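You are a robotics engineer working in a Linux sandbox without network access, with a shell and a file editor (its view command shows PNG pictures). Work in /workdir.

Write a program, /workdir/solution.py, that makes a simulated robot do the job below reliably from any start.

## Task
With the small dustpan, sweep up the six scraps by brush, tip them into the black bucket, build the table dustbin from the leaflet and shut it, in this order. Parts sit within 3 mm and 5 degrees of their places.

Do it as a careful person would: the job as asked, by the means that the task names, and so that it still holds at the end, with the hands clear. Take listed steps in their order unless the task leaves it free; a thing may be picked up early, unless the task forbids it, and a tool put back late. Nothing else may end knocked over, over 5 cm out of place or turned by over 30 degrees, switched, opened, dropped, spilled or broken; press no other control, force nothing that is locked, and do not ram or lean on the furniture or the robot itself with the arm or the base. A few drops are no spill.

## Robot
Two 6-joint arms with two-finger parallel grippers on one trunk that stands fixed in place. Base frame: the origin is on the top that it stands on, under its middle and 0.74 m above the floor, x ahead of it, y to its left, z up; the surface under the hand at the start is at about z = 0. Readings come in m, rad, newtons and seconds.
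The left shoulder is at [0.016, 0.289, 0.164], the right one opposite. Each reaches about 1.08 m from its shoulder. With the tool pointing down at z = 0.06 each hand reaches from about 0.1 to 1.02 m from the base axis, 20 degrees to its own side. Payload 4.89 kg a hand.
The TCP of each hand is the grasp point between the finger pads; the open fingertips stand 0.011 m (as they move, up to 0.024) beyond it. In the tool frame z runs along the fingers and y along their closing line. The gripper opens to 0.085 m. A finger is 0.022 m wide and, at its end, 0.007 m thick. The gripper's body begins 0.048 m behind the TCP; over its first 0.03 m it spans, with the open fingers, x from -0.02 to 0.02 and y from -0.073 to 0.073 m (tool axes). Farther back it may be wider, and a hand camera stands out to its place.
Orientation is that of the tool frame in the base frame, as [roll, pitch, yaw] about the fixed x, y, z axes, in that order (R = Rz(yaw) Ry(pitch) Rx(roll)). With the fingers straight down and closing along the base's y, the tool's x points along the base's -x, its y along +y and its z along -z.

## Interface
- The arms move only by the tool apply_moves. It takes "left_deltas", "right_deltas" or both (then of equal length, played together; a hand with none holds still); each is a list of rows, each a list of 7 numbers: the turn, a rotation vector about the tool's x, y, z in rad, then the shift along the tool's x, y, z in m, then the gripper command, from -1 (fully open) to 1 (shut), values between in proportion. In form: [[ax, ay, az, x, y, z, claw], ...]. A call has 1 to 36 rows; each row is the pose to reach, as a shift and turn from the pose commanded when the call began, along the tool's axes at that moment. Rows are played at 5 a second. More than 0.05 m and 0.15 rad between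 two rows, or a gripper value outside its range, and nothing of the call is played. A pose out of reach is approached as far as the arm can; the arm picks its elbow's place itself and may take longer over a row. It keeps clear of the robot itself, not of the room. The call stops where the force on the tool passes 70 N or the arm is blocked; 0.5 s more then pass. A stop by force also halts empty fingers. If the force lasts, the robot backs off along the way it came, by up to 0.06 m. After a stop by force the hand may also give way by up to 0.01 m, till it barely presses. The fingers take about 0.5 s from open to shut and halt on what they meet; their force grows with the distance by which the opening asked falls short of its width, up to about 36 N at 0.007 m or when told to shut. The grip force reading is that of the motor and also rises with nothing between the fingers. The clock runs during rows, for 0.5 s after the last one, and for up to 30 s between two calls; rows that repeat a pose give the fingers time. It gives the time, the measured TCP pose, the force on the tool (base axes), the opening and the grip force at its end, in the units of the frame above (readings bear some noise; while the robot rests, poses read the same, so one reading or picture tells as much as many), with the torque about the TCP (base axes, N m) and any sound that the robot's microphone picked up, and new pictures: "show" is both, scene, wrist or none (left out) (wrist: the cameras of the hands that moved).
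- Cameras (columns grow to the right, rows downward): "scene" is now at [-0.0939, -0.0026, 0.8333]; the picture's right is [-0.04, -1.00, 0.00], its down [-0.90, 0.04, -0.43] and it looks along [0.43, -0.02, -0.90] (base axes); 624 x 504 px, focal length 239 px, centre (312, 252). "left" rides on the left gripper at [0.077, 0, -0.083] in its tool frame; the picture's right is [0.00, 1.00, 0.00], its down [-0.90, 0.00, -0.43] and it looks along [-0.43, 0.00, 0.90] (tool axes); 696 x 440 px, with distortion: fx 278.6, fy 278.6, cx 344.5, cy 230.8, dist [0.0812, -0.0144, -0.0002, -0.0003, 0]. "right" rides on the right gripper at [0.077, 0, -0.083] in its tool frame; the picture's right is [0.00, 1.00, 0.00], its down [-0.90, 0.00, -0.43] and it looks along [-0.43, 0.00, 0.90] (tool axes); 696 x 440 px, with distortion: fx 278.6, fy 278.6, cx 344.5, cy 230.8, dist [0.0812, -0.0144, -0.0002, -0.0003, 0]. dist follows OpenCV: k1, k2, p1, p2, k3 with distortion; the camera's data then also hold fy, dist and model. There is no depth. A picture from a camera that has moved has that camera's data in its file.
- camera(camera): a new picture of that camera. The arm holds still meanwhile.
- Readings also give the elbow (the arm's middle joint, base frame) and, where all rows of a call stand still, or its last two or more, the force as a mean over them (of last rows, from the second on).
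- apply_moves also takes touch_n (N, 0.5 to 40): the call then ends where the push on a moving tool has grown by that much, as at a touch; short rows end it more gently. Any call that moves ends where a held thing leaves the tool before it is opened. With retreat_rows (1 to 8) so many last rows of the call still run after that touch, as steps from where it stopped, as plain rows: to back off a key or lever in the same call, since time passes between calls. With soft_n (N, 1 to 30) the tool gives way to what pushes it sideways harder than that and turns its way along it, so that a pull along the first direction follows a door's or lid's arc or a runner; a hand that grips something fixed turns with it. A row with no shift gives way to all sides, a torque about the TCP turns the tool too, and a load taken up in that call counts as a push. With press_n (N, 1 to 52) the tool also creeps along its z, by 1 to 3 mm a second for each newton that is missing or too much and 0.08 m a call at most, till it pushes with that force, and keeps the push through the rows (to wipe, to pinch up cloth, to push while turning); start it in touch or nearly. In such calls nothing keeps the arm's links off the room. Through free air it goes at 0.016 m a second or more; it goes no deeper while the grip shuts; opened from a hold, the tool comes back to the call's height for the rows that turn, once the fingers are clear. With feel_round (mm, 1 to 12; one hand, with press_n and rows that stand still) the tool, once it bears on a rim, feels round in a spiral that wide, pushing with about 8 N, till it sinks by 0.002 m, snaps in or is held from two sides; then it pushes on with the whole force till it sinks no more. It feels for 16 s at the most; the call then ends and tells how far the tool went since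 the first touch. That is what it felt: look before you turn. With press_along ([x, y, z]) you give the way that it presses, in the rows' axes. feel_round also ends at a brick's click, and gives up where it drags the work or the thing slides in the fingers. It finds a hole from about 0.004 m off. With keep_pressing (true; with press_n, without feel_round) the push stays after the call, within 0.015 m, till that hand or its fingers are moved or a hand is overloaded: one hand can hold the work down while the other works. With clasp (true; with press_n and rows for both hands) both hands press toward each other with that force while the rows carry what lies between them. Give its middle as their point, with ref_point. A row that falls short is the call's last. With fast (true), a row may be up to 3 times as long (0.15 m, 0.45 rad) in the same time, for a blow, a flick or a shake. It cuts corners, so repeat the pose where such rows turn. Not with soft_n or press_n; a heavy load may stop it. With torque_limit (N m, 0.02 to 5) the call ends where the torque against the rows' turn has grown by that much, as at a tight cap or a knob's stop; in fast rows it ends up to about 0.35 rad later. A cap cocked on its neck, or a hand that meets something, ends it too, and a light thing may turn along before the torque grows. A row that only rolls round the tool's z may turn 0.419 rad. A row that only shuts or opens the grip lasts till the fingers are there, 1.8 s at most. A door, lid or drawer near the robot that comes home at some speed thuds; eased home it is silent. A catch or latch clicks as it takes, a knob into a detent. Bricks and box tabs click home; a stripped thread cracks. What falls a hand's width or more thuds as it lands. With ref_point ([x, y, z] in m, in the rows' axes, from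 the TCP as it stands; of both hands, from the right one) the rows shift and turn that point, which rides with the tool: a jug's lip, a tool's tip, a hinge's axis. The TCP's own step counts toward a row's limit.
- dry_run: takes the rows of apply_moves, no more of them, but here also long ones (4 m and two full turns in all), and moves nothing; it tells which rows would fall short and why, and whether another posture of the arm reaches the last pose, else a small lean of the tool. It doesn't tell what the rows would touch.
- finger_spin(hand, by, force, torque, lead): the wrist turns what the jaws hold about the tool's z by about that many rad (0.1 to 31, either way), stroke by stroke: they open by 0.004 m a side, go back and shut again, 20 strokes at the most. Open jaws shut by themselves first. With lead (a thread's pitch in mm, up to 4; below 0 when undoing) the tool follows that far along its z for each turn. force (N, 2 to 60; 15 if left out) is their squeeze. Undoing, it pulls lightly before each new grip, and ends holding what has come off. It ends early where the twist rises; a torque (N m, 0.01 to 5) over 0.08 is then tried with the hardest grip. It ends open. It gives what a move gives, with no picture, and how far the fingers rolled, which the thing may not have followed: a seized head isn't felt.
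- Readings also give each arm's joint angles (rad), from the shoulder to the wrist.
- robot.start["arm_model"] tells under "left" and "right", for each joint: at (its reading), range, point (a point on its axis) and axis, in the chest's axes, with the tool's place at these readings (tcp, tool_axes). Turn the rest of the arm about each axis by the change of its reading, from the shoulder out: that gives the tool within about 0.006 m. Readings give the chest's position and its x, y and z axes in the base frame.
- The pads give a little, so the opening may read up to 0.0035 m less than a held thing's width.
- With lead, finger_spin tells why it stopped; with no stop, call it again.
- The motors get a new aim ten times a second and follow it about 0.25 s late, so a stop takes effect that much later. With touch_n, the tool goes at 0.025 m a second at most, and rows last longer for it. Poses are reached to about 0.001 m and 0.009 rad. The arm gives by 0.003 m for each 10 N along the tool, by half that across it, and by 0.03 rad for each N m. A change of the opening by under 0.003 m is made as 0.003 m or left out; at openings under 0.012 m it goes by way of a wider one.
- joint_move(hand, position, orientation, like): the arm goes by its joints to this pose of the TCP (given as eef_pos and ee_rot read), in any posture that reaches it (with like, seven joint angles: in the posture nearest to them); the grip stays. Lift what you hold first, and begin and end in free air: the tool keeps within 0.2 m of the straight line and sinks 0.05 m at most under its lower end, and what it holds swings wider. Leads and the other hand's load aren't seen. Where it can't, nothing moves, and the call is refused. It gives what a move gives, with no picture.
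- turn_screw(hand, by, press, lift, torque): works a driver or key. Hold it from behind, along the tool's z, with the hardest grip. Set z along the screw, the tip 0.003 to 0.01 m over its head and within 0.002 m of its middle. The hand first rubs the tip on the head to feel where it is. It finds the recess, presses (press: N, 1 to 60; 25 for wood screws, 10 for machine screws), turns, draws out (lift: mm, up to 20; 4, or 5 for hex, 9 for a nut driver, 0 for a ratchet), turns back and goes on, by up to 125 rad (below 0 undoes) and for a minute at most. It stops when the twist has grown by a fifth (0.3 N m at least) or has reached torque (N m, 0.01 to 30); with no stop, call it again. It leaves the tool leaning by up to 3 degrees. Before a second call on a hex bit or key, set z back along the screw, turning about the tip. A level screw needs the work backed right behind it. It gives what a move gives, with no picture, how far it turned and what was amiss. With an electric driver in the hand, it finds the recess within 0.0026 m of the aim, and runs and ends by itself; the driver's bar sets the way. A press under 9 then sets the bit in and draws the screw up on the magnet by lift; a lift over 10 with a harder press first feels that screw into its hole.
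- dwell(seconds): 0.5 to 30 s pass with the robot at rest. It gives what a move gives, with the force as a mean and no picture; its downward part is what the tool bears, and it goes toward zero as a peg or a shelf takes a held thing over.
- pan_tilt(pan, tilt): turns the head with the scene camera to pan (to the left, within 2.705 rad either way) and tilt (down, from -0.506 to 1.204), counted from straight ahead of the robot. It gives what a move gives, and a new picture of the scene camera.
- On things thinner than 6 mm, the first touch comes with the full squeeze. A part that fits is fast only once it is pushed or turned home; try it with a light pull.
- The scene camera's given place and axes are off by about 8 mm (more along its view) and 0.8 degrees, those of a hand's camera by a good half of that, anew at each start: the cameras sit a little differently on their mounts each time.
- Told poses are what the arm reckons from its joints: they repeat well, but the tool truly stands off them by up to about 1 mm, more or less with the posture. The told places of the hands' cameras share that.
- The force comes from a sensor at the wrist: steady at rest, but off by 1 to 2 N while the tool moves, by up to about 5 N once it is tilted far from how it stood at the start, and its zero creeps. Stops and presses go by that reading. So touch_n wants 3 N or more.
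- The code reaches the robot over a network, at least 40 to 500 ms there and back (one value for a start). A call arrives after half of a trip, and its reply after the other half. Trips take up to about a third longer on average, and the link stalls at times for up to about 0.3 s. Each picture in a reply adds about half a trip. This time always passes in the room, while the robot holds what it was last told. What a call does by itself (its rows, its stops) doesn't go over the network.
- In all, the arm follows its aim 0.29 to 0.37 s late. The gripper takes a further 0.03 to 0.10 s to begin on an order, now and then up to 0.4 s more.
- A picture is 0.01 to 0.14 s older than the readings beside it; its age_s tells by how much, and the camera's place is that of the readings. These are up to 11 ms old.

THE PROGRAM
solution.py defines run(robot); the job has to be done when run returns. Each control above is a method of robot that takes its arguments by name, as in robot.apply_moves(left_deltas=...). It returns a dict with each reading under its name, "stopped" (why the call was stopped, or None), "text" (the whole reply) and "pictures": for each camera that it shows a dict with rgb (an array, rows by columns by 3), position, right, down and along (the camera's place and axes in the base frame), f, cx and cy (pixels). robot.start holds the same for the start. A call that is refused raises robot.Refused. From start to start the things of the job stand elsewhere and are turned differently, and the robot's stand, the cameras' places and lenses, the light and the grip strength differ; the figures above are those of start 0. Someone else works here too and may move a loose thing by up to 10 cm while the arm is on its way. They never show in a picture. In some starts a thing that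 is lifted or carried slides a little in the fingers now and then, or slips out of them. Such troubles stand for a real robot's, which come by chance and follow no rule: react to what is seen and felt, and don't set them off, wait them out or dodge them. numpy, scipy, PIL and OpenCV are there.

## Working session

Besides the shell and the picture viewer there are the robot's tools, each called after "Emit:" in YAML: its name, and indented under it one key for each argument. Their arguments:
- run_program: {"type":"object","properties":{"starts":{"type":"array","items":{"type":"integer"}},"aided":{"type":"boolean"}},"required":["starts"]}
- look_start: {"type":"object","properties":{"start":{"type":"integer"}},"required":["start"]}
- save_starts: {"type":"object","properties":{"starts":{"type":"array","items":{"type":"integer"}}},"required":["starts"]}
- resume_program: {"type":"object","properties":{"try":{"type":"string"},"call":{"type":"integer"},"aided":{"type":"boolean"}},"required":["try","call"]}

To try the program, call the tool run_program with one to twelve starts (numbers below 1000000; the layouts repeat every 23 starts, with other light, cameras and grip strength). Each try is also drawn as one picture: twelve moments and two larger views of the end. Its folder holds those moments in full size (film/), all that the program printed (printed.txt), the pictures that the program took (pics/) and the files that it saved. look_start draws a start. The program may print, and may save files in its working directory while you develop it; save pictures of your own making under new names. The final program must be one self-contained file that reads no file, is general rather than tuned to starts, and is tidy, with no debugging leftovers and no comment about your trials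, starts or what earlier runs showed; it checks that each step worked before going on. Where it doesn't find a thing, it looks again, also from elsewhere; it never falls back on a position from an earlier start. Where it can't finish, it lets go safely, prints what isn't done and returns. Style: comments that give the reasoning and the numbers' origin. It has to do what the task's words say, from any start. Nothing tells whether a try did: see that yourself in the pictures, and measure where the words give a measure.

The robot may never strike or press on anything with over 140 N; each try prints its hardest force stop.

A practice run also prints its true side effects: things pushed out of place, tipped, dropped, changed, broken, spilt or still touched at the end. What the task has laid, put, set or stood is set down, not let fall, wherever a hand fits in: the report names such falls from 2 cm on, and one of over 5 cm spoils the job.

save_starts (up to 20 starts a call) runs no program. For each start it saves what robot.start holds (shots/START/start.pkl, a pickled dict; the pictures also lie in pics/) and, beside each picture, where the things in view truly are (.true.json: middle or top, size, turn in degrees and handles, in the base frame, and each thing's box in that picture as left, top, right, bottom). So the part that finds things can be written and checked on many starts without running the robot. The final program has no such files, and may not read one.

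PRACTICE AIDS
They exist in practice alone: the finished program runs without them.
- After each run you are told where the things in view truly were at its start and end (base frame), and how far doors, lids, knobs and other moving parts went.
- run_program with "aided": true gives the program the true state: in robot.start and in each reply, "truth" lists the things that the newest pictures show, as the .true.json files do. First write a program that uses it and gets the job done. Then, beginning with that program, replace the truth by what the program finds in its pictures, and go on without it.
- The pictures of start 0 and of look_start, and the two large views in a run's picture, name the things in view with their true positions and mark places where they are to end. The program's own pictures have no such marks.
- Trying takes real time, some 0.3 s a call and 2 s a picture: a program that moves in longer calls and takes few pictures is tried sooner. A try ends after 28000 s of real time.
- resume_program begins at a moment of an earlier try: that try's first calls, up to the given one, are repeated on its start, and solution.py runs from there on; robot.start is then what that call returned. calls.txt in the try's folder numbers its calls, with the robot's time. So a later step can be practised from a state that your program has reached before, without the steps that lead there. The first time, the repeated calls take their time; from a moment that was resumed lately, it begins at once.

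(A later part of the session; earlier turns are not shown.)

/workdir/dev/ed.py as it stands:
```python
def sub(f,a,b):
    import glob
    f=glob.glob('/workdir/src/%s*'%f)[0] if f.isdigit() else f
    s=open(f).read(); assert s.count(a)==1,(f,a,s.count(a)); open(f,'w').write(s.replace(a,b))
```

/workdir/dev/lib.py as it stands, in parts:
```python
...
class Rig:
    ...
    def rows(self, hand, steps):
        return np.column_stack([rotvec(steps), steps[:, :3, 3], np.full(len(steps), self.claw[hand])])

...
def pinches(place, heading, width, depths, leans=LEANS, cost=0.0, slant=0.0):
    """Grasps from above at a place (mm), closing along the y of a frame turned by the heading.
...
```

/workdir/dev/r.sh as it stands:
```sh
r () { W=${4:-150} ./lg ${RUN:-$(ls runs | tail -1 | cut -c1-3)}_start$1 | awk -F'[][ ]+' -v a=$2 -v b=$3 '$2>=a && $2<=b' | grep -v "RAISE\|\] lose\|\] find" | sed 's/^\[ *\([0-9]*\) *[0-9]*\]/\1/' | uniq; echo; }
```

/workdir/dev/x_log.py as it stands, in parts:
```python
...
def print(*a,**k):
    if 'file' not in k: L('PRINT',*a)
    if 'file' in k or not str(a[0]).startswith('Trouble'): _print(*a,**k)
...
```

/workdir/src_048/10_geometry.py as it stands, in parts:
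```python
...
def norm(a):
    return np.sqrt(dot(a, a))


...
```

```bash
cd /workdir; . dev/r.sh; RUN=055; r 0 1085 1125 | head -24; r 8 395 424 | tail -12; r 1 370 380 | tail -8; r 7 548 558 | tail -8
```

```text
1087 fu pan pic185 0.52/231 d[0.1 0.3 0.2] 0.6deg (133.8 -186.9 0.9 y74 t0.6) | T [ 3. -2. -0.] y74.0 t0
1089 hold pan pic186 0.73/192 0.75/192 d[ 0.2 0.2 -0. ] r[-0. 0.1 0. ] (133.3 -186.8 26.1 y74 t0.5) | T [ 4. -2. -0.] y74.0 t0
1089 put right to(300.9 -488.2 0.0 y37 t0.0)
1094 hold pan pic187 0.22/192 0.30/192 d[ 0.2 0.2 -0. ] r[-0. 0.1 0. ] (295.3 -486.1 25.2 y39 t0.7) | T [ 1. -3. 2.] y39.0 t20
1094 PRINT Trouble: the pan is not seen in the fingers as it was gripped.
1099 feel right True left [ -1.3 0.4 -34. ] F [ 0. -0. 1.]
1118 locate pan 0.48 (138.1 -187.9 0.0 y75 t0.0) | T [1. 0. 0.] y75.0 t0
1118 pick pan <right w3 c1.91 at[54. 73. 46.] lean15>

399 fu pan pic76 0.60/332 d[-0.6 -0.5 0. ] 0.1deg (131.3 -181.6 -0.0 y82 t0.0) | T [1. 0. 0.] y82.0 t0
403 fu pan pic77 0.51/329 d[ 0.2 -0.4 -0.1] 0.4deg (131.4 -182.3 -0.5 y82 t0.3) | T [ 1. -0. 0.] y82.0 t0
405 hold pan pic78 0.93/268 0.93/268 d[-0.3 -0. -0.2] r[-0.1 0.1 0.1] (131.2 -182.4 24.7 y82 t0.3) | T [ 1. -0. 0.] y82.0 t0
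415 hold pan pic79 0.83/268 0.83/268 d[-0.2 0.2 0.1] r[-0.3 -0. -0.1] (295.3 -196.9 155.3 y-143 t7.6) | T [-1. 1. 0.] y-143.0 t8
415 fu bucket pic79 0.69/60 d[1.2 0.1 0. ] 0.3deg (290.7 -189.3 0.0 y-142 t0.0) | T [-1. -1. 0.] y38.0 t0
416 HEARD thud, thud, thud, thud
418 put_back pan
418 put right to(164.0 -411.9 -0.0 y-98 t0.0)
422 hold pan pic80 0.15/268 0.24/268 d[-0.2 0.2 0.1] r[-0.3 -0. -0.1] (162.9 -411.2 26.8 y-99 t0.7) | T [-2. 0. 12.] y-99.0 t22
422 PRINT Trouble: the pan is not seen in the fingers as it was gripped.

371 fu pan pic66 0.52/321 d[-3.2 -0.5 0. ] 0.0deg (163.0 -167.7 -0.0 y90 t0.0) | T [5. 1. 0.] y90.0 t0
373 fu pan pic67 0.57/323 d[2.3 0. 0. ] 0.0deg (165.3 -167.7 -0.0 y90 t0.0) | T [2. 1. 0.] y90.0 t0
378 PRINT Trouble: the fingers did not close as they should on the pan.

552 fu pod pic107 0.65/86 d[-0.5 0.7 0. ] 0.2deg (460.2 136.0 -0.0 y1 t0.0) | T [-0. -1. 0.] y164.0 t0
557 PRINT Trouble: the fingers did not close as they should on the pod.
```

```bash
cd /workdir; cat src/56_grasps.py; grep -h "pick pan" runs/055_start*/log.txt | sed 's/.*pick pan//; s/ c[0-9.]*//; s/ lean.*//; s/left//; s/right//' | sort | uniq -c; . dev/r.sh; RUN=055; r 0 1080 1300 | grep "pick\|hold"; r 1 365 400 | grep "pick\|grip\|locate\|feel"; r 7 545 580 | grep "pick\|grip\|locate\|feel"
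```

```text
# ---------------------------------------------------------------------------------------
# Grasps.
# ---------------------------------------------------------------------------------------

# The tool's pose in the thing's frame, the width between the pads, the opening with which the
# hand comes, and a cost: 0 for a grasp as good as can be, about 1 for a poor one.
Grasp = collections.namedtuple("Grasp", "pose width opening cost")
LEANS = np.array([0, -15, 15, -30, 30, -45, 45]) * DEG


def pinches(place, heading, width, depths, leans=LEANS, cost=0.0, slant=0.0):
    """Grasps from above at a place (mm), closing along the y of a frame turned by the heading.
    The fingertips go beyond the place by one of the depths (mm, the best first), and the hand
    leans about its closing line. Slant is the lean of the pinched wall itself."""
    frame = shift(*np.array(place) * MM) @ turn(z=heading) @ turn(x=slant) @ DOWN
    return [Grasp(frame @ turn(y=lean) @ turn(z=flip) @ shift(z=depth * MM - tip_reach(width * MM)), width * MM,
                  (width + 2 * play) * MM, cost + 0.15 * rank + 0.3 * (play < 5))
            for rank, depth in enumerate(depths) for lean in leans for flip in (0, math.pi) for play in (6, 3.5)]


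def wall_pinches(wide, deep, top, width, depths, offsets=(0,), **more):
    """Pinches of each wall of a tube, whose walls' middles lie wide and deep apart. The thing's
    weight twists a pinch that is off the middle of a wall."""
    return [grasp for quarter in range(4) for offset in offsets
            for grasp in pinches(apply(turn(z=quarter * math.pi / 2), (offset, (deep, wide)[quarter % 2] / 2, top)),
                                 quarter * math.pi / 2, width, depths, cost=abs(offset) / 150 + 0.1 * (quarter % 2), **more)]


def all_round(middle, width, frame=np.eye(4), cost=0.0, depths=(7, 2, -3), offsets=(0, -4, 4)):
    """Pinches across the y of a frame, from every side: for small things, which may lie anyhow."""
    return [grasp._replace(pose=shift(*np.array(middle) * MM) @ frame @ turn(y=angle) @ grasp.pose)
            for angle in np.arange(0, 360, 15) * DEG for offset in offsets
            for grasp in pinches((offset, 0, 0), 0, width, depths, leans=(0,), cost=cost + abs(offset) / 30)]


def fitting(grasps, *things):
    """The grasps in which the hand, open or shut, presses into the things with nothing but its pads' faces."""
    poses = np.array([grasp.pose for grasp in grasps])
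    fine = np.ones(len(grasps), bool)
    for gaps, spare in (([grasp.opening for grasp in grasps], 1.5 * MM), ([grasp.width for grasp in grasps], -0.8 * MM)):
        for back in (0, 0.012, 0.03) if spare > 0 else (0,):
            room = distance_to(things, carried(poses @ shift(z=-back), hand_balls(gaps)), 0.05) - HAND[:, 5]
            fine &= room.min(1) > spare
    return list(itertools.compress(grasps, fine))


@functools.cache
def grasps_of(name):
    """The widths are those that the fingers read on the parts."""
    across_x, across_z = turn(z=math.pi / 2), turn(x=math.pi / 2)
    thing = Thing(name, KINDS[name].shape, np.eye(4))
    if name == "collar":      # by a wall and the ledge above it, beside the tenons
        return fitting(wall_pinches(123, 103, 30, 15, (20, 15), (-24, 24, -30, 30)), thing, open_lid())
    if name in TENONS:
        # On the bin a finger has no room behind the label, whose plate is wider than its body.
        # The other two can be taken by their whole length.
        middle, width, frame, cost = {"label": ((7, 0, 12), 42, np.eye(4), 0), "hook": ((8.5, 0, 15), 31, across_x, 0.5),
                                      "comb": ((7.5, 0, 15), 29, across_x, 0.5)}[name]
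        wide = all_round(middle, width, frame, cost, (7, 3) if name == "label" else (4, 0), (0,))
        thickness = 16.6 if name == "label" else 14
        return fitting(wide + all_round((0, 0, 11), 30) + all_round((thickness / 2 - 7, 0, 11), thickness, across_x, 0.4)
                       + all_round((0, 0, 11), 22, across_z, 0.2), thing)
    return fitting({
        # Between its pockets the plinth has a block, which is over its middle.
        "plinth": lambda: pinches((0, 0, 20.5), math.pi / 2, 49, (6.5, 4.5), LEANS[:5]),
        # In its pocket a roll stands out by little more than half, so it is best held by its ends.
        "roll": lambda: (all_round((0, 0, 12.5), 60, depths=(1, -2), offsets=(0,))
                         + all_round((0, 0, 12.5), 25, across_x, 0.5, depths=(5,), offsets=(0,))),
        "pod": lambda: [grasp for heading in np.arange(0, 180, 20) * DEG
                        for grasp in all_round((0, 0, 14), 28, turn(z=heading), depths=(2,), offsets=(0,))],
        # The shell's pinch takes in its flange; in the shell the bucket stands out by only 10 mm.
        "shell": lambda: wall_pinches(130.5, 110.5, 138, 6.5, (25,)),
        "bucket": lambda: wall_pinches(115, 95, 114, 3, (18, 8, 6), slant=-math.atan2(5, 114)),
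        # The hoop droops out of a pinch that takes in less than two thirds of its height.
        "hoop": lambda: wall_pinches(124.3, 104.3, 12, 4.2, (8,), (0, -20, 20), leans=LEANS[:5]),
        # Where the pan's handle is out of reach, a wall will do; the fingers stay above the scraps.
        "pan": lambda: ([grasp for y in (120, 135) for grasp in pinches((0, y, 32), math.pi / 2, 17.5, (12,), cost=(y - 120) / 100)]
                        + [grasp for x in (-53.5, 53.5) for grasp in pinches((x, 76, 35), math.pi / 2, 3, (13,), cost=1.5)]),
        "brush": lambda: pinches((0, 0, 42), 0, 33.5, (10, 6)),
    }[name](), thing)


def open_lid():
    return Thing("lid", LID, HINGE @ turn(x=-LID_OPEN))


      7  < w18 at[  0. 120.  44.]
      8  < w18 at[  0. 123.  44.]
      9  < w18 at[  0. 126.  43.]
      4  < w18 at[  0. 129.  41.]
      1  < w18 at[  0. 135.  44.]
      2  < w18 at[  0. 138.  44.]
      1  < w18 at[  0. 144.  41.]
      8  < w18 at[ -0. 117.  44.]
      5  < w18 at[ -0. 129.  43.]
      1  < w18 at[ -0. 132.  44.]
      2  < w3 at[-54.  76.  46.]
      1  < w3 at[-54.  82.  45.]
      6  < w3 at[54. 73. 46.]
      1  < w3 at[54. 79. 46.]
1089 hold pan pic186 0.73/192 0.75/192 d[ 0.2 0.2 -0. ] r[-0. 0.1 0. ] (133.3 -186.8 26.1 y74 t0.5) | T [ 4. -2. -0.] y74.0 t0
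1094 hold pan pic187 0.22/192 0.30/192 d[ 0.2 0.2 -0. ] r[-0. 0.1 0. ] (295.3 -486.1 25.2 y39 t0.7) | T [ 1. -3. 2.] y39.0 t20
1118 pick pan <right w3 c1.91 at[54. 73. 46.] lean15>
1133 hold pan pic193 0.70/169 0.70/169 d[-0.2 0.1 0. ] r[-0.1 -0. 0. ] (138.1 -187.1 26.3 y75 t1.1) | T [ 1. -1. 0.] y75.0 t0
1138 hold pan pic194 0.24/169 0.30/169 d[-0.2 0.1 0. ] r[-0.1 -0. 0. ] (293.5 -485.9 25.9 y39 t1.2) | T [ 0. -0. 5.] y39.0 t21
1159 pick pan <right w3 c1.93 at[54. 73. 46.] lean15>
1172 hold pan pic201 0.76/198 0.76/198 d[0.1 0.3 0.1] r[ 0. -0. -0.] (138.8 -187.8 25.1 y74 t0.5) | T [ 4. -1. 0.] y74.0 t0
1177 hold pan pic202 0.24/198 0.29/198 d[0.1 0.3 0.1] r[ 0. -0. -0.] (295.1 -485.7 24.3 y39 t1.0) | T [ 2. -3. 3.] y39.0 t20
1198 pick pan <right w3 c1.80 at[54. 73. 46.] lean15>
1209 hold pan pic208 0.68/166 0.69/166 d[0.2 0.4 0.4] r[-0.2 -0. -0. ] (145.3 -188.5 26.2 y75 t1.3) | T [ 1. -0. 0.] y75.0 t0
1214 hold pan pic209 0.24/166 0.31/166 d[0.2 0.4 0.4] r[-0.2 -0. -0. ] (295.2 -487.1 25.1 y39 t1.4) | T [ 0. -1. 4.] y39.0 t21
1235 pick pan <right w3 c2.22 at[54. 73. 46.] lean15>
1248 hold pan pic216 0.74/198 0.76/198 d[-0. 0.2 -0.1] r[-0.1 0.1 -0. ] (144.0 -189.4 25.3 y73 t0.6) | T [ 3. -2. -0.] y74.0 t0
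1253 hold pan pic217 0.69/198 0.70/198 d[-0.2 0.2 -0.1] r[ 0. -0. 0.] (300.9 -488.6 25.6 y26 t0.4) | T [ 1. -4. -0.] y26.0 t0
365 locate pan 0.6 (166.1 -167.2 -0.0 y90 t0.0) | T [1. 1. 0.] y90.0 t0
365 pick pan <right w18 c0.76 at[ 0. 123. 44.] lean15>
392 locate pan 0.61 (188.3 -228.5 -0.0 y96 t0.0) | T [1. 1. 0.] y96.0 t0
392 pick pan <left w18 c1.37 at[ 0. 120. 44.] lean0>
392 pick pan <left w18 c1.42 at[ 0. 120. 44.] lean0>
546 pick pod <left w28 c0.79 at[ 0. 0. 36.] lean0>
570 locate pod 0.61 (427.3 51.8 0.0 y-0 t0.0) | T [1. 0. 0.] y151.0 t0
570 pick pod <right w28 c0.77 at[ 0. 0. 36.] lean0>
```

```bash
cd /workdir; . dev/r.sh; RUN=055; r 0 690 800 | sed 's/ | T/ T/; s/  */ /g' | cut -c1-135 | head -64
```

```text
696 fu plinth pic126 0.47/1132 d[ 0.7 -1. 0. ] 0.5deg (240.4 -0.9 0.0 y-89 t0.0) T [ 1. -0. 0.] y91.0 t0
696 fu hoop pic126 0.55/705 d[ 0.1 0.7 -0.8] 1.4deg (240.6 -0.1 149.2 y-90 t1.0) T [ 0. -1. 1.] y-90.0 t0
696 sits True [-0.7 0.1 -0.8]
696 ==== 8 click the collar on (real 1374s)
696 seat collar 0.021
696 pick collar <left w15 c0.89 at[-62. -24. 35.] lean0>
701 fu collar pic127 0.46/542 d[ 0.5 -0.7 0. ] 0.1deg (494.1 412.3 -0.0 y39 t0.0) T [-0. 2. -0.] y39.0 t0
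705 fu collar pic128 0.47/346 d[ 0.9 -1.4 -1.3] 1.6deg (495.0 410.4 -1.8 y38 t1.8) T [0. 2. 3.] y37.0 t0
707 hold collar pic129 0.71/271 0.71/271 d[-0. 0.3 -0. ] r[ 0. -0. -0.] (494.8 410.0 23.0 y38 t1.7) T [1. 2. 2.] y37.0 t0
707 put left to(240.4 -0.9 141.0 y-89 t0.0) plinth hoop
715 hold collar pic130 0.61/271 0.64/271 d[-1.2 -0.4 -0.7] r[ 0.3 0.3 -0.1] (241.1 -2.1 187.7 y-89 t0.8) T [-0. -1. 2.] y-91.0 t3
715 fu hoop pic130 0.48/59 d[ 2.2 -0.2 0. ] 0.3deg (243.4 -0.5 149.2 y-91 t1.0) T [-2. -1. 1.] y-90.0 t0
715 sight 0.44/278 0.44/230 0.48/59 d[ 0.5 -0.2] 0.0deg T [0. 0. 0.] y91.0 t0
718 feel left True left [ 0. 0.2 -4.8] F [0. 0. 2.]
720 hold collar pic131 0.61/271 0.62/271 d[-1. -0.6 -0.6] r[ 0.4 0.1 -0.1] (242.7 -0.7 186.6 y-91 t0.2) T [ 0. -1. 2.] y-92.0 t3
720 fu hoop pic131 0.59/63 d[0.4 0.1 0. ] 0.2deg (243.0 -0.7 149.2 y-91 t1.0) T [-2. -0. 1.] y-90.0 t0
720 sight 0.46/284 0.47/283 0.59/63 d[ 2. -0.7] 0.8deg T [-1. 1. 0.] y91.0 t0
723 feel left True left [-0.2 -0.3 -3.8] F [0. 1. 1.]
725 hold collar pic132 0.60/271 0.64/271 d[-1.1 -0.1 -0.9] r[ 0.5 0.1 -0.2] (244.2 0.0 186.7 y-91 t0.3) T [-0. -1. 2.] y-92.0 t2
725 fu hoop pic132 0.63/63 d[ 0.5 -0.5 0. ] 0.5deg (243.0 -1.2 149.2 y-91 t1.0) T [-2. 0. 1.] y-90.0 t0
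725 sight 0.47/297 0.48/294 0.63/63 d[ 1.9 -0.6] 0.9deg T [-1. 0. 0.] y91.0 t0
728 feel left True left [ 0.1 0.2 -4.5] F [0. 1. 2.]
730 hold collar pic133 0.59/271 0.62/271 d[-0.9 -0.5 -0.9] r[ 0.7 0.2 -0.1] (241.7 -1.5 187.2 y-91 t0.2) T [ 0. -1. 3.] y-92.0 t2
730 fu hoop pic133 0.58/59 d[ 0.3 -0.6 0. ] 0.4deg (243.0 -1.4 149.2 y-91 t1.0) T [-2. 0. 1.] y-90.0 t0
730 sight 0.50/286 0.50/285 0.58/59 d[ 2. -0.7] 0.7deg T [-1. 1. 0.] y91.0 t0
733 feel left True left [ 0.5 0.3 -3.8] F [-0. 0. 2.]
735 hold collar pic134 0.62/271 0.62/271 d[-1.1 -0.5 -1.1] r[ 0.7 -0. -0. ] (242.3 0.2 187.3 y-91 t0.2) T [-0. -0. 3.] y-92.0 t2
735 fu hoop pic134 0.53/65 d[ 1.9 -0.9 0. ] 0.3deg (243.1 -1.3 149.2 y-91 t1.0) T [-2. 0. 1.] y-90.0 t0
735 sight 0.39/296 0.47/280 0.53/65 d[ 0.6 -0.2] 0.1deg T [-0. 0. 0.] y91.0 t0
738 feel left True left [-1. 0.3 -4.9] F [0. 0. 2.]
739 PRINT Trouble: the collar does not go down into its place.
743 feel left True left [ -0. 0.1 -11.4] F [-0. 1. 1.]
759 locate collar 0.47 (494.9 412.0 0.0 y38 t0.0) T [ 0. 0. -0.] y38.0 t0
759 pick collar <left w15 c1.00 at[ 30. -52. 35.] lean0>
764 fu collar pic138 0.39/493 d[ 1.3 -0.5 0. ] 0.5deg (496.2 411.6 0.0 y38 t0.0) T [-1. 1. -0.] y38.0 t0
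768 fu collar pic139 0.40/339 d[ 0.3 -0.6 1.5] 2.2deg (496.3 410.6 1.0 y38 t2.1) T [-2. 1. -1.] y38.0 t0
770 hold collar pic140 0.70/267 0.70/267 d[0. 0.3 0. ] r[ 0. -0.1 0.1] (496.1 410.3 25.5 y38 t2.1) T [-2. 2. -0.] y38.0 t0
770 put left to(240.4 -0.9 141.0 y-89 t0.0) plinth hoop
776 hold collar pic141 0.67/267 0.67/267 d[ 0.2 -1.2 -0.2] r[ 0.1 -0.1 0.2] (242.4 -1.5 187.4 y-89 t0.0) T [ 1. 1. -0.] y-89.0 t2
776 fu hoop pic141 0.75/49 d[ 0.1 -0. 0. ] 0.1deg (240.7 -0.0 149.2 y-91 t1.0) T [ 0. -1. 1.] y-90.0 t0
776 sight 0.60/194 0.61/191 0.75/49 d[0. 0.1] 0.3deg T [ 1. -0. 0.] y91.0 t0
781 feel left True left [-0. 0.1 -5.5] F [0. 1. 2.]
```

```bash
cd /workdir; . dev/r.sh; RUN=055; r 10 975 1027 | sed 's/ | T/ T/; s/  */ /g' | cut -c1-135 | grep -v "^[0-9]* fu hoop" | tail -21; r 2 690 737 | sed 's/ | T/ T/; s/  */ /g' | cut -c1-135 | tail -26
```

```text
991 fu hook pic184 0.48/179 d[-1.9 1. 0. ] 2.3deg (392.6 -26.3 0.0 y124 t0.0) T [ 1. -1. 0.] y-54.0 t0
995 fu hook pic185 0.53/148 d[ 0.5 1.1 -0. ] 1.6deg (393.0 -25.1 -0.2 y124 t1.3) T [ 0. -2. 0.] y-55.0 t0
997 hold hook pic186 0.53/133 0.41/133 d[-0.1 -0.1 -0.1] r[-0.1 0.2 0. ] (393.1 -25.6 25.5 y124 t1.5) T [ 0. -2. 0.] y-55.0 t0
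997 put left to(202.5 4.4 147.5 y88 t0.0) plinth
1003 hold hook pic187 0.43/133 0.48/133 d[ 0.3 -0. 0.2] r[-0.1 0.3 0.1] (202.5 5.0 185.3 y88 t0.5) T [-1. -2. -2.] y-92.0 t4
1003 sight 0.35/464 0.35/464 d[-1.1 0.9] 0.0deg T [ 1. -0. 0.] y88.0 t0
1006 feel left True left [ 0.6 -0.2 -18.5] F [ 1. -0. 3.]
1008 hold hook pic188 0.41/133 0.48/133 d[ 0.5 -0.1 0.5] r[-0.2 -0.9 0.1] (200.9 5.4 185.6 y88 t1.1) T [-1. -2. -1.] y-92.0 t4
1008 sight 0.36/464 0.36/464 d[-1. 0.8] 0.2deg T [ 1. -0. 0.] y88.0 t0
1011 feel left True left [ -0.6 0.9 -18.5] F [ 0. -0. 3.]
1013 hold hook pic189 0.41/133 0.47/133 d[ 0.4 -0.2 0.5] r[-0.6 -1.3 0.2] (201.6 3.0 185.9 y88 t1.0) T [-1. -2. -2.] y-91.0 t3
1013 sight 0.36/482 0.37/476 d[-1.2 0.7] 0.1deg T [ 1. -0. 0.] y88.0 t0
1016 feel left True left [ -0.1 -0.6 -17. ] F [ 0. -0. 2.]
1018 hold hook pic190 0.42/133 0.44/133 d[ 0.4 -0.2 0.5] r[ 0.2 -0.6 -0.1] (201.3 6.5 185.5 y88 t1.5) T [-1. -2. -2.] y-92.0 t3
1018 sight 0.36/465 0.36/465 d[-1.2 0.8] 0.1deg T [ 1. -0. 0.] y88.0 t0
1021 feel left True left [ -0. 0.4 -18.6] F [ 0. -0. 3.]
1023 hold hook pic191 0.36/133 0.42/133 d[0.3 0. 0.2] r[-0.2 0.1 0.1] (202.8 5.1 185.9 y88 t0.7) T [-1. -2. -2.] y-91.0 t4
1023 sight 0.35/458 0.35/455 d[-1. 0.5] 0.1deg T [ 1. -0. 0.] y88.0 t0
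1026 feel left True left [ 0.4 0.3 -18.3] F [ 0. -0. 3.]
1027 PRINT Trouble: the hook does not go down into its place.

709 sight 0.40/234 0.47/235 0.78/48 d[-1. 0.7] 0.1deg T [ 2. 0. -0.] y-125.0 t0
712 feel left True left [-0.3 -0.1 -4.4] F [-1. 1. 0.]
714 hold hoop pic135 0.47/149 0.56/149 d[-0.2 -1. 0.2] r[-0.2 0.2 -0.4] (215.4 0.4 184.7 y-125 t0.1) T [ 1. 1. -1.] y55.0 t1
714 fu bucket pic135 0.66/41 d[-0.5 -0.6 0. ] 0.2deg (215.5 1.2 44.2 y-125 t1.0) T [ 2. -1. 2.] y55.0 t0
714 sight 0.48/234 0.48/234 0.66/41 d[-0.3 2.4] 0.3deg T [ 1. -1. -0.] y-125.0 t0
717 feel left True left [ 0.1 0.5 -4.2] F [0. 1. 0.]
719 hold hoop pic136 0.47/149 0.53/149 d[-0.1 -0.8 -1. ] r[ 1. 0.5 -0.3] (214.4 0.3 186.3 y-125 t1.5) T [ 1. -0. -1.] y55.0 t1
719 fu bucket pic136 0.68/40 d[-0.1 0. 0. ] 0.1deg (215.2 0.3 44.2 y-125 t1.0) T [2. 0. 2.] y55.0 t0
719 sight 0.42/237 0.53/240 0.68/40 d[-0.9 0.8] 0.0deg T [ 2. 0. -0.] y-125.0 t0
722 feel left True left [-0. -0.6 -4.5] F [-0. 0. 0.]
724 hold hoop pic137 0.48/149 0.54/149 d[-0.6 -0.6 0.6] r[-0.6 -1.2 -0.3] (215.9 1.1 183.4 y-125 t2.6) T [ 0. 1. -0.] y55.0 t2
724 fu bucket pic137 0.66/53 d[-0.9 -0.3 0. ] 0.1deg (214.8 0.0 44.2 y-125 t1.0) T [2. 1. 2.] y55.0 t0
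724 sight 0.51/229 0.53/230 0.66/53 d[-0.6 0.8] 0.6deg T [ 2. 0. -0.] y-125.0 t0
726 hold hoop pic138 0.40/149 0.52/149 d[-0.2 -0.9 0.2] r[-0.2 1. -0.1] (215.3 0.8 185.7 y-125 t2.1) T [-0. 0. -1.] y54.0 t1
726 fu bucket pic138 0.63/52 d[-1. -1.3 0. ] 0.0deg (214.2 -0.9 44.2 y-125 t1.0) T [3. 1. 2.] y55.0 t0
726 sight 0.44/235 0.44/235 0.63/52 d[-1. 0.9] 0.3deg T [ 2. 0. -0.] y-125.0 t0
729 feel left True left [-0.4 -0. -5.1] F [-0. 1. 0.]
731 hold hoop pic139 0.39/149 0.51/149 d[ 0. 0.3 -0.7] r[0.8 1.1 0.1] (216.9 -2.0 186.0 y-125 t1.1) T [-1. 1. -1.] y55.0 t1
731 fu bucket pic139 0.68/51 d[-0.2 -0.1 0. ] 0.1deg (215.8 1.7 44.2 y-125 t1.0) T [ 1. -1. 2.] y55.0 t0
731 sight 0.51/248 0.52/248 0.68/51 d[-0.3 2.3] 0.3deg T [ 1. -1. -0.] y-125.0 t0
733 hold hoop pic140 0.53/149 0.52/149 d[-1. -0.4 -0.4] r[ 0.3 0.6 -0.6] (214.2 1.9 184.4 y-124 t0.6) T [ 1. 1. -0.] y55.0 t1
733 fu bucket pic140 0.76/45 d[-0.2 0. 0. ] 0.1deg (215.3 0.6 44.2 y-125 t1.0) T [ 2. -0. 2.] y55.0 t0
733 sight 0.55/248 0.55/248 0.76/45 d[-0.8 1.1] 0.1deg T [ 2. -0. -0.] y-125.0 t0
736 feel left True left [-0.6 -0.3 -4.5] F [-1. 1. 0.]
737 PRINT Trouble: the hoop does not go down into its place.
```

```bash
cd /workdir; cp -r src src_055; python3 - <<'E'
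import sys; sys.path.insert(0,'dev')
from ed import sub
print(open('src/10_geometry.py').read()[:2600])
# 1 dry run
sub('30','''        try:
            found = re.search(r"row (\\d+): the arm would meet", self.robot''','''        rows = rows[:np.append(norm(rows[:, :3]) > 4.5, True).argmax()]      # toward a full turn the axis is lost
        try:
            found = re.search(r"row (\\d+): the arm would meet", self.robot''')
sub('56','pinches((x, 76, 35), math.pi / 2, 3, (13,), cost=1.5)','pinches((x, 66, 35), math.pi / 2, 3, (17,), cost=3)')
E
```

```text
import collections
import contextlib
import functools
import itertools
import math
import re

import cv2
import numpy as np
from scipy import fft, ndimage, optimize
from scipy.spatial.transform import Rotation

HANDS = ("left", "right")
OTHER = {"left": "right", "right": "left"}
MM = 0.001
DEG = math.pi / 180
FLIPS = (0, math.pi)
RANDOM = np.random.default_rng(0)


class Trouble(Exception):
    """A step did not work out; the text says what was seen or felt."""


class NoWay(Trouble):
    """No motion was found for a step, and none was begun."""


class Stuck(Exception):
    """Trying again would not help."""


# ---------------------------------------------------------------------------------------
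# Geometry. A pose is a 4 x 4 matrix; lengths are in metres and angles in radians.
# ---------------------------------------------------------------------------------------

def shift(x=0.0, y=0.0, z=0.0):
    pose = np.eye(4)
    pose[:3, 3] = x, y, z
    return pose


def turn(x=0.0, y=0.0, z=0.0):
    """The turn with this rotation vector."""
    pose = np.eye(4)
    pose[:3, :3] = cv2.Rodrigues(np.array([x, y, z], float))[0]
    return pose


def flat(x, y, yaw, z=0.0):
    return shift(x, y, z) @ turn(z=yaw)


def nudge(six):
    """A small motion, given as a shift and a rotation vector."""
    return shift(*six[:3]) @ turn(*six[3:])


def inverse(pose):
    return np.linalg.inv(pose)


def apply(pose, points):
    return np.asarray(points) @ pose[:3, :3].T + pose[:3, 3]


def rotvec(pose):
    return Rotation.from_matrix(pose[..., :3, :3]).as_rotvec()


def yaw_of(pose):
    return math.atan2(pose[1, 0] - pose[0, 1], pose[0, 0] + pose[1, 1])


def tilt_of(pose):
    return math.acos(np.clip(pose[2, 2], -1, 1))


def wrap(angle, period=2 * math.pi):
    return (angle + period / 2) % period - period / 2


def apart(a, b):
    """The distance and the angle between two poses."""
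    return np.linalg.norm(a[:3, 3] - b[:3, 3]), np.linalg.norm(rotvec(inverse(a) @ b))


def line(a, b, step=0.02, angle_step=0.1):
    """Poses on the straight way from a (left out) to b."""
    distance, angle = apart(a, b)
    count = max(1, math.ceil(max(distance / step, angle / angle_step) - 1e-9))
    part = np.arange(1, count + 1)[:, None] / count
    poses = np.tile(np.eye(4), (count, 1, 1))
    poses[:, :3, :3] = a[:3, :3] @ Rotation.from_rotvec(part * rotvec(inverse(a) @ b)).as_matrix()
    poses[:, :3, 3] = a[:3, 3] + part * (b[:3, 3] - a[:3, 3])
    return poses


def raised(pose, height):
    """The pose, lifted to this height if it is lower."""
    return shift(z=max(h
```

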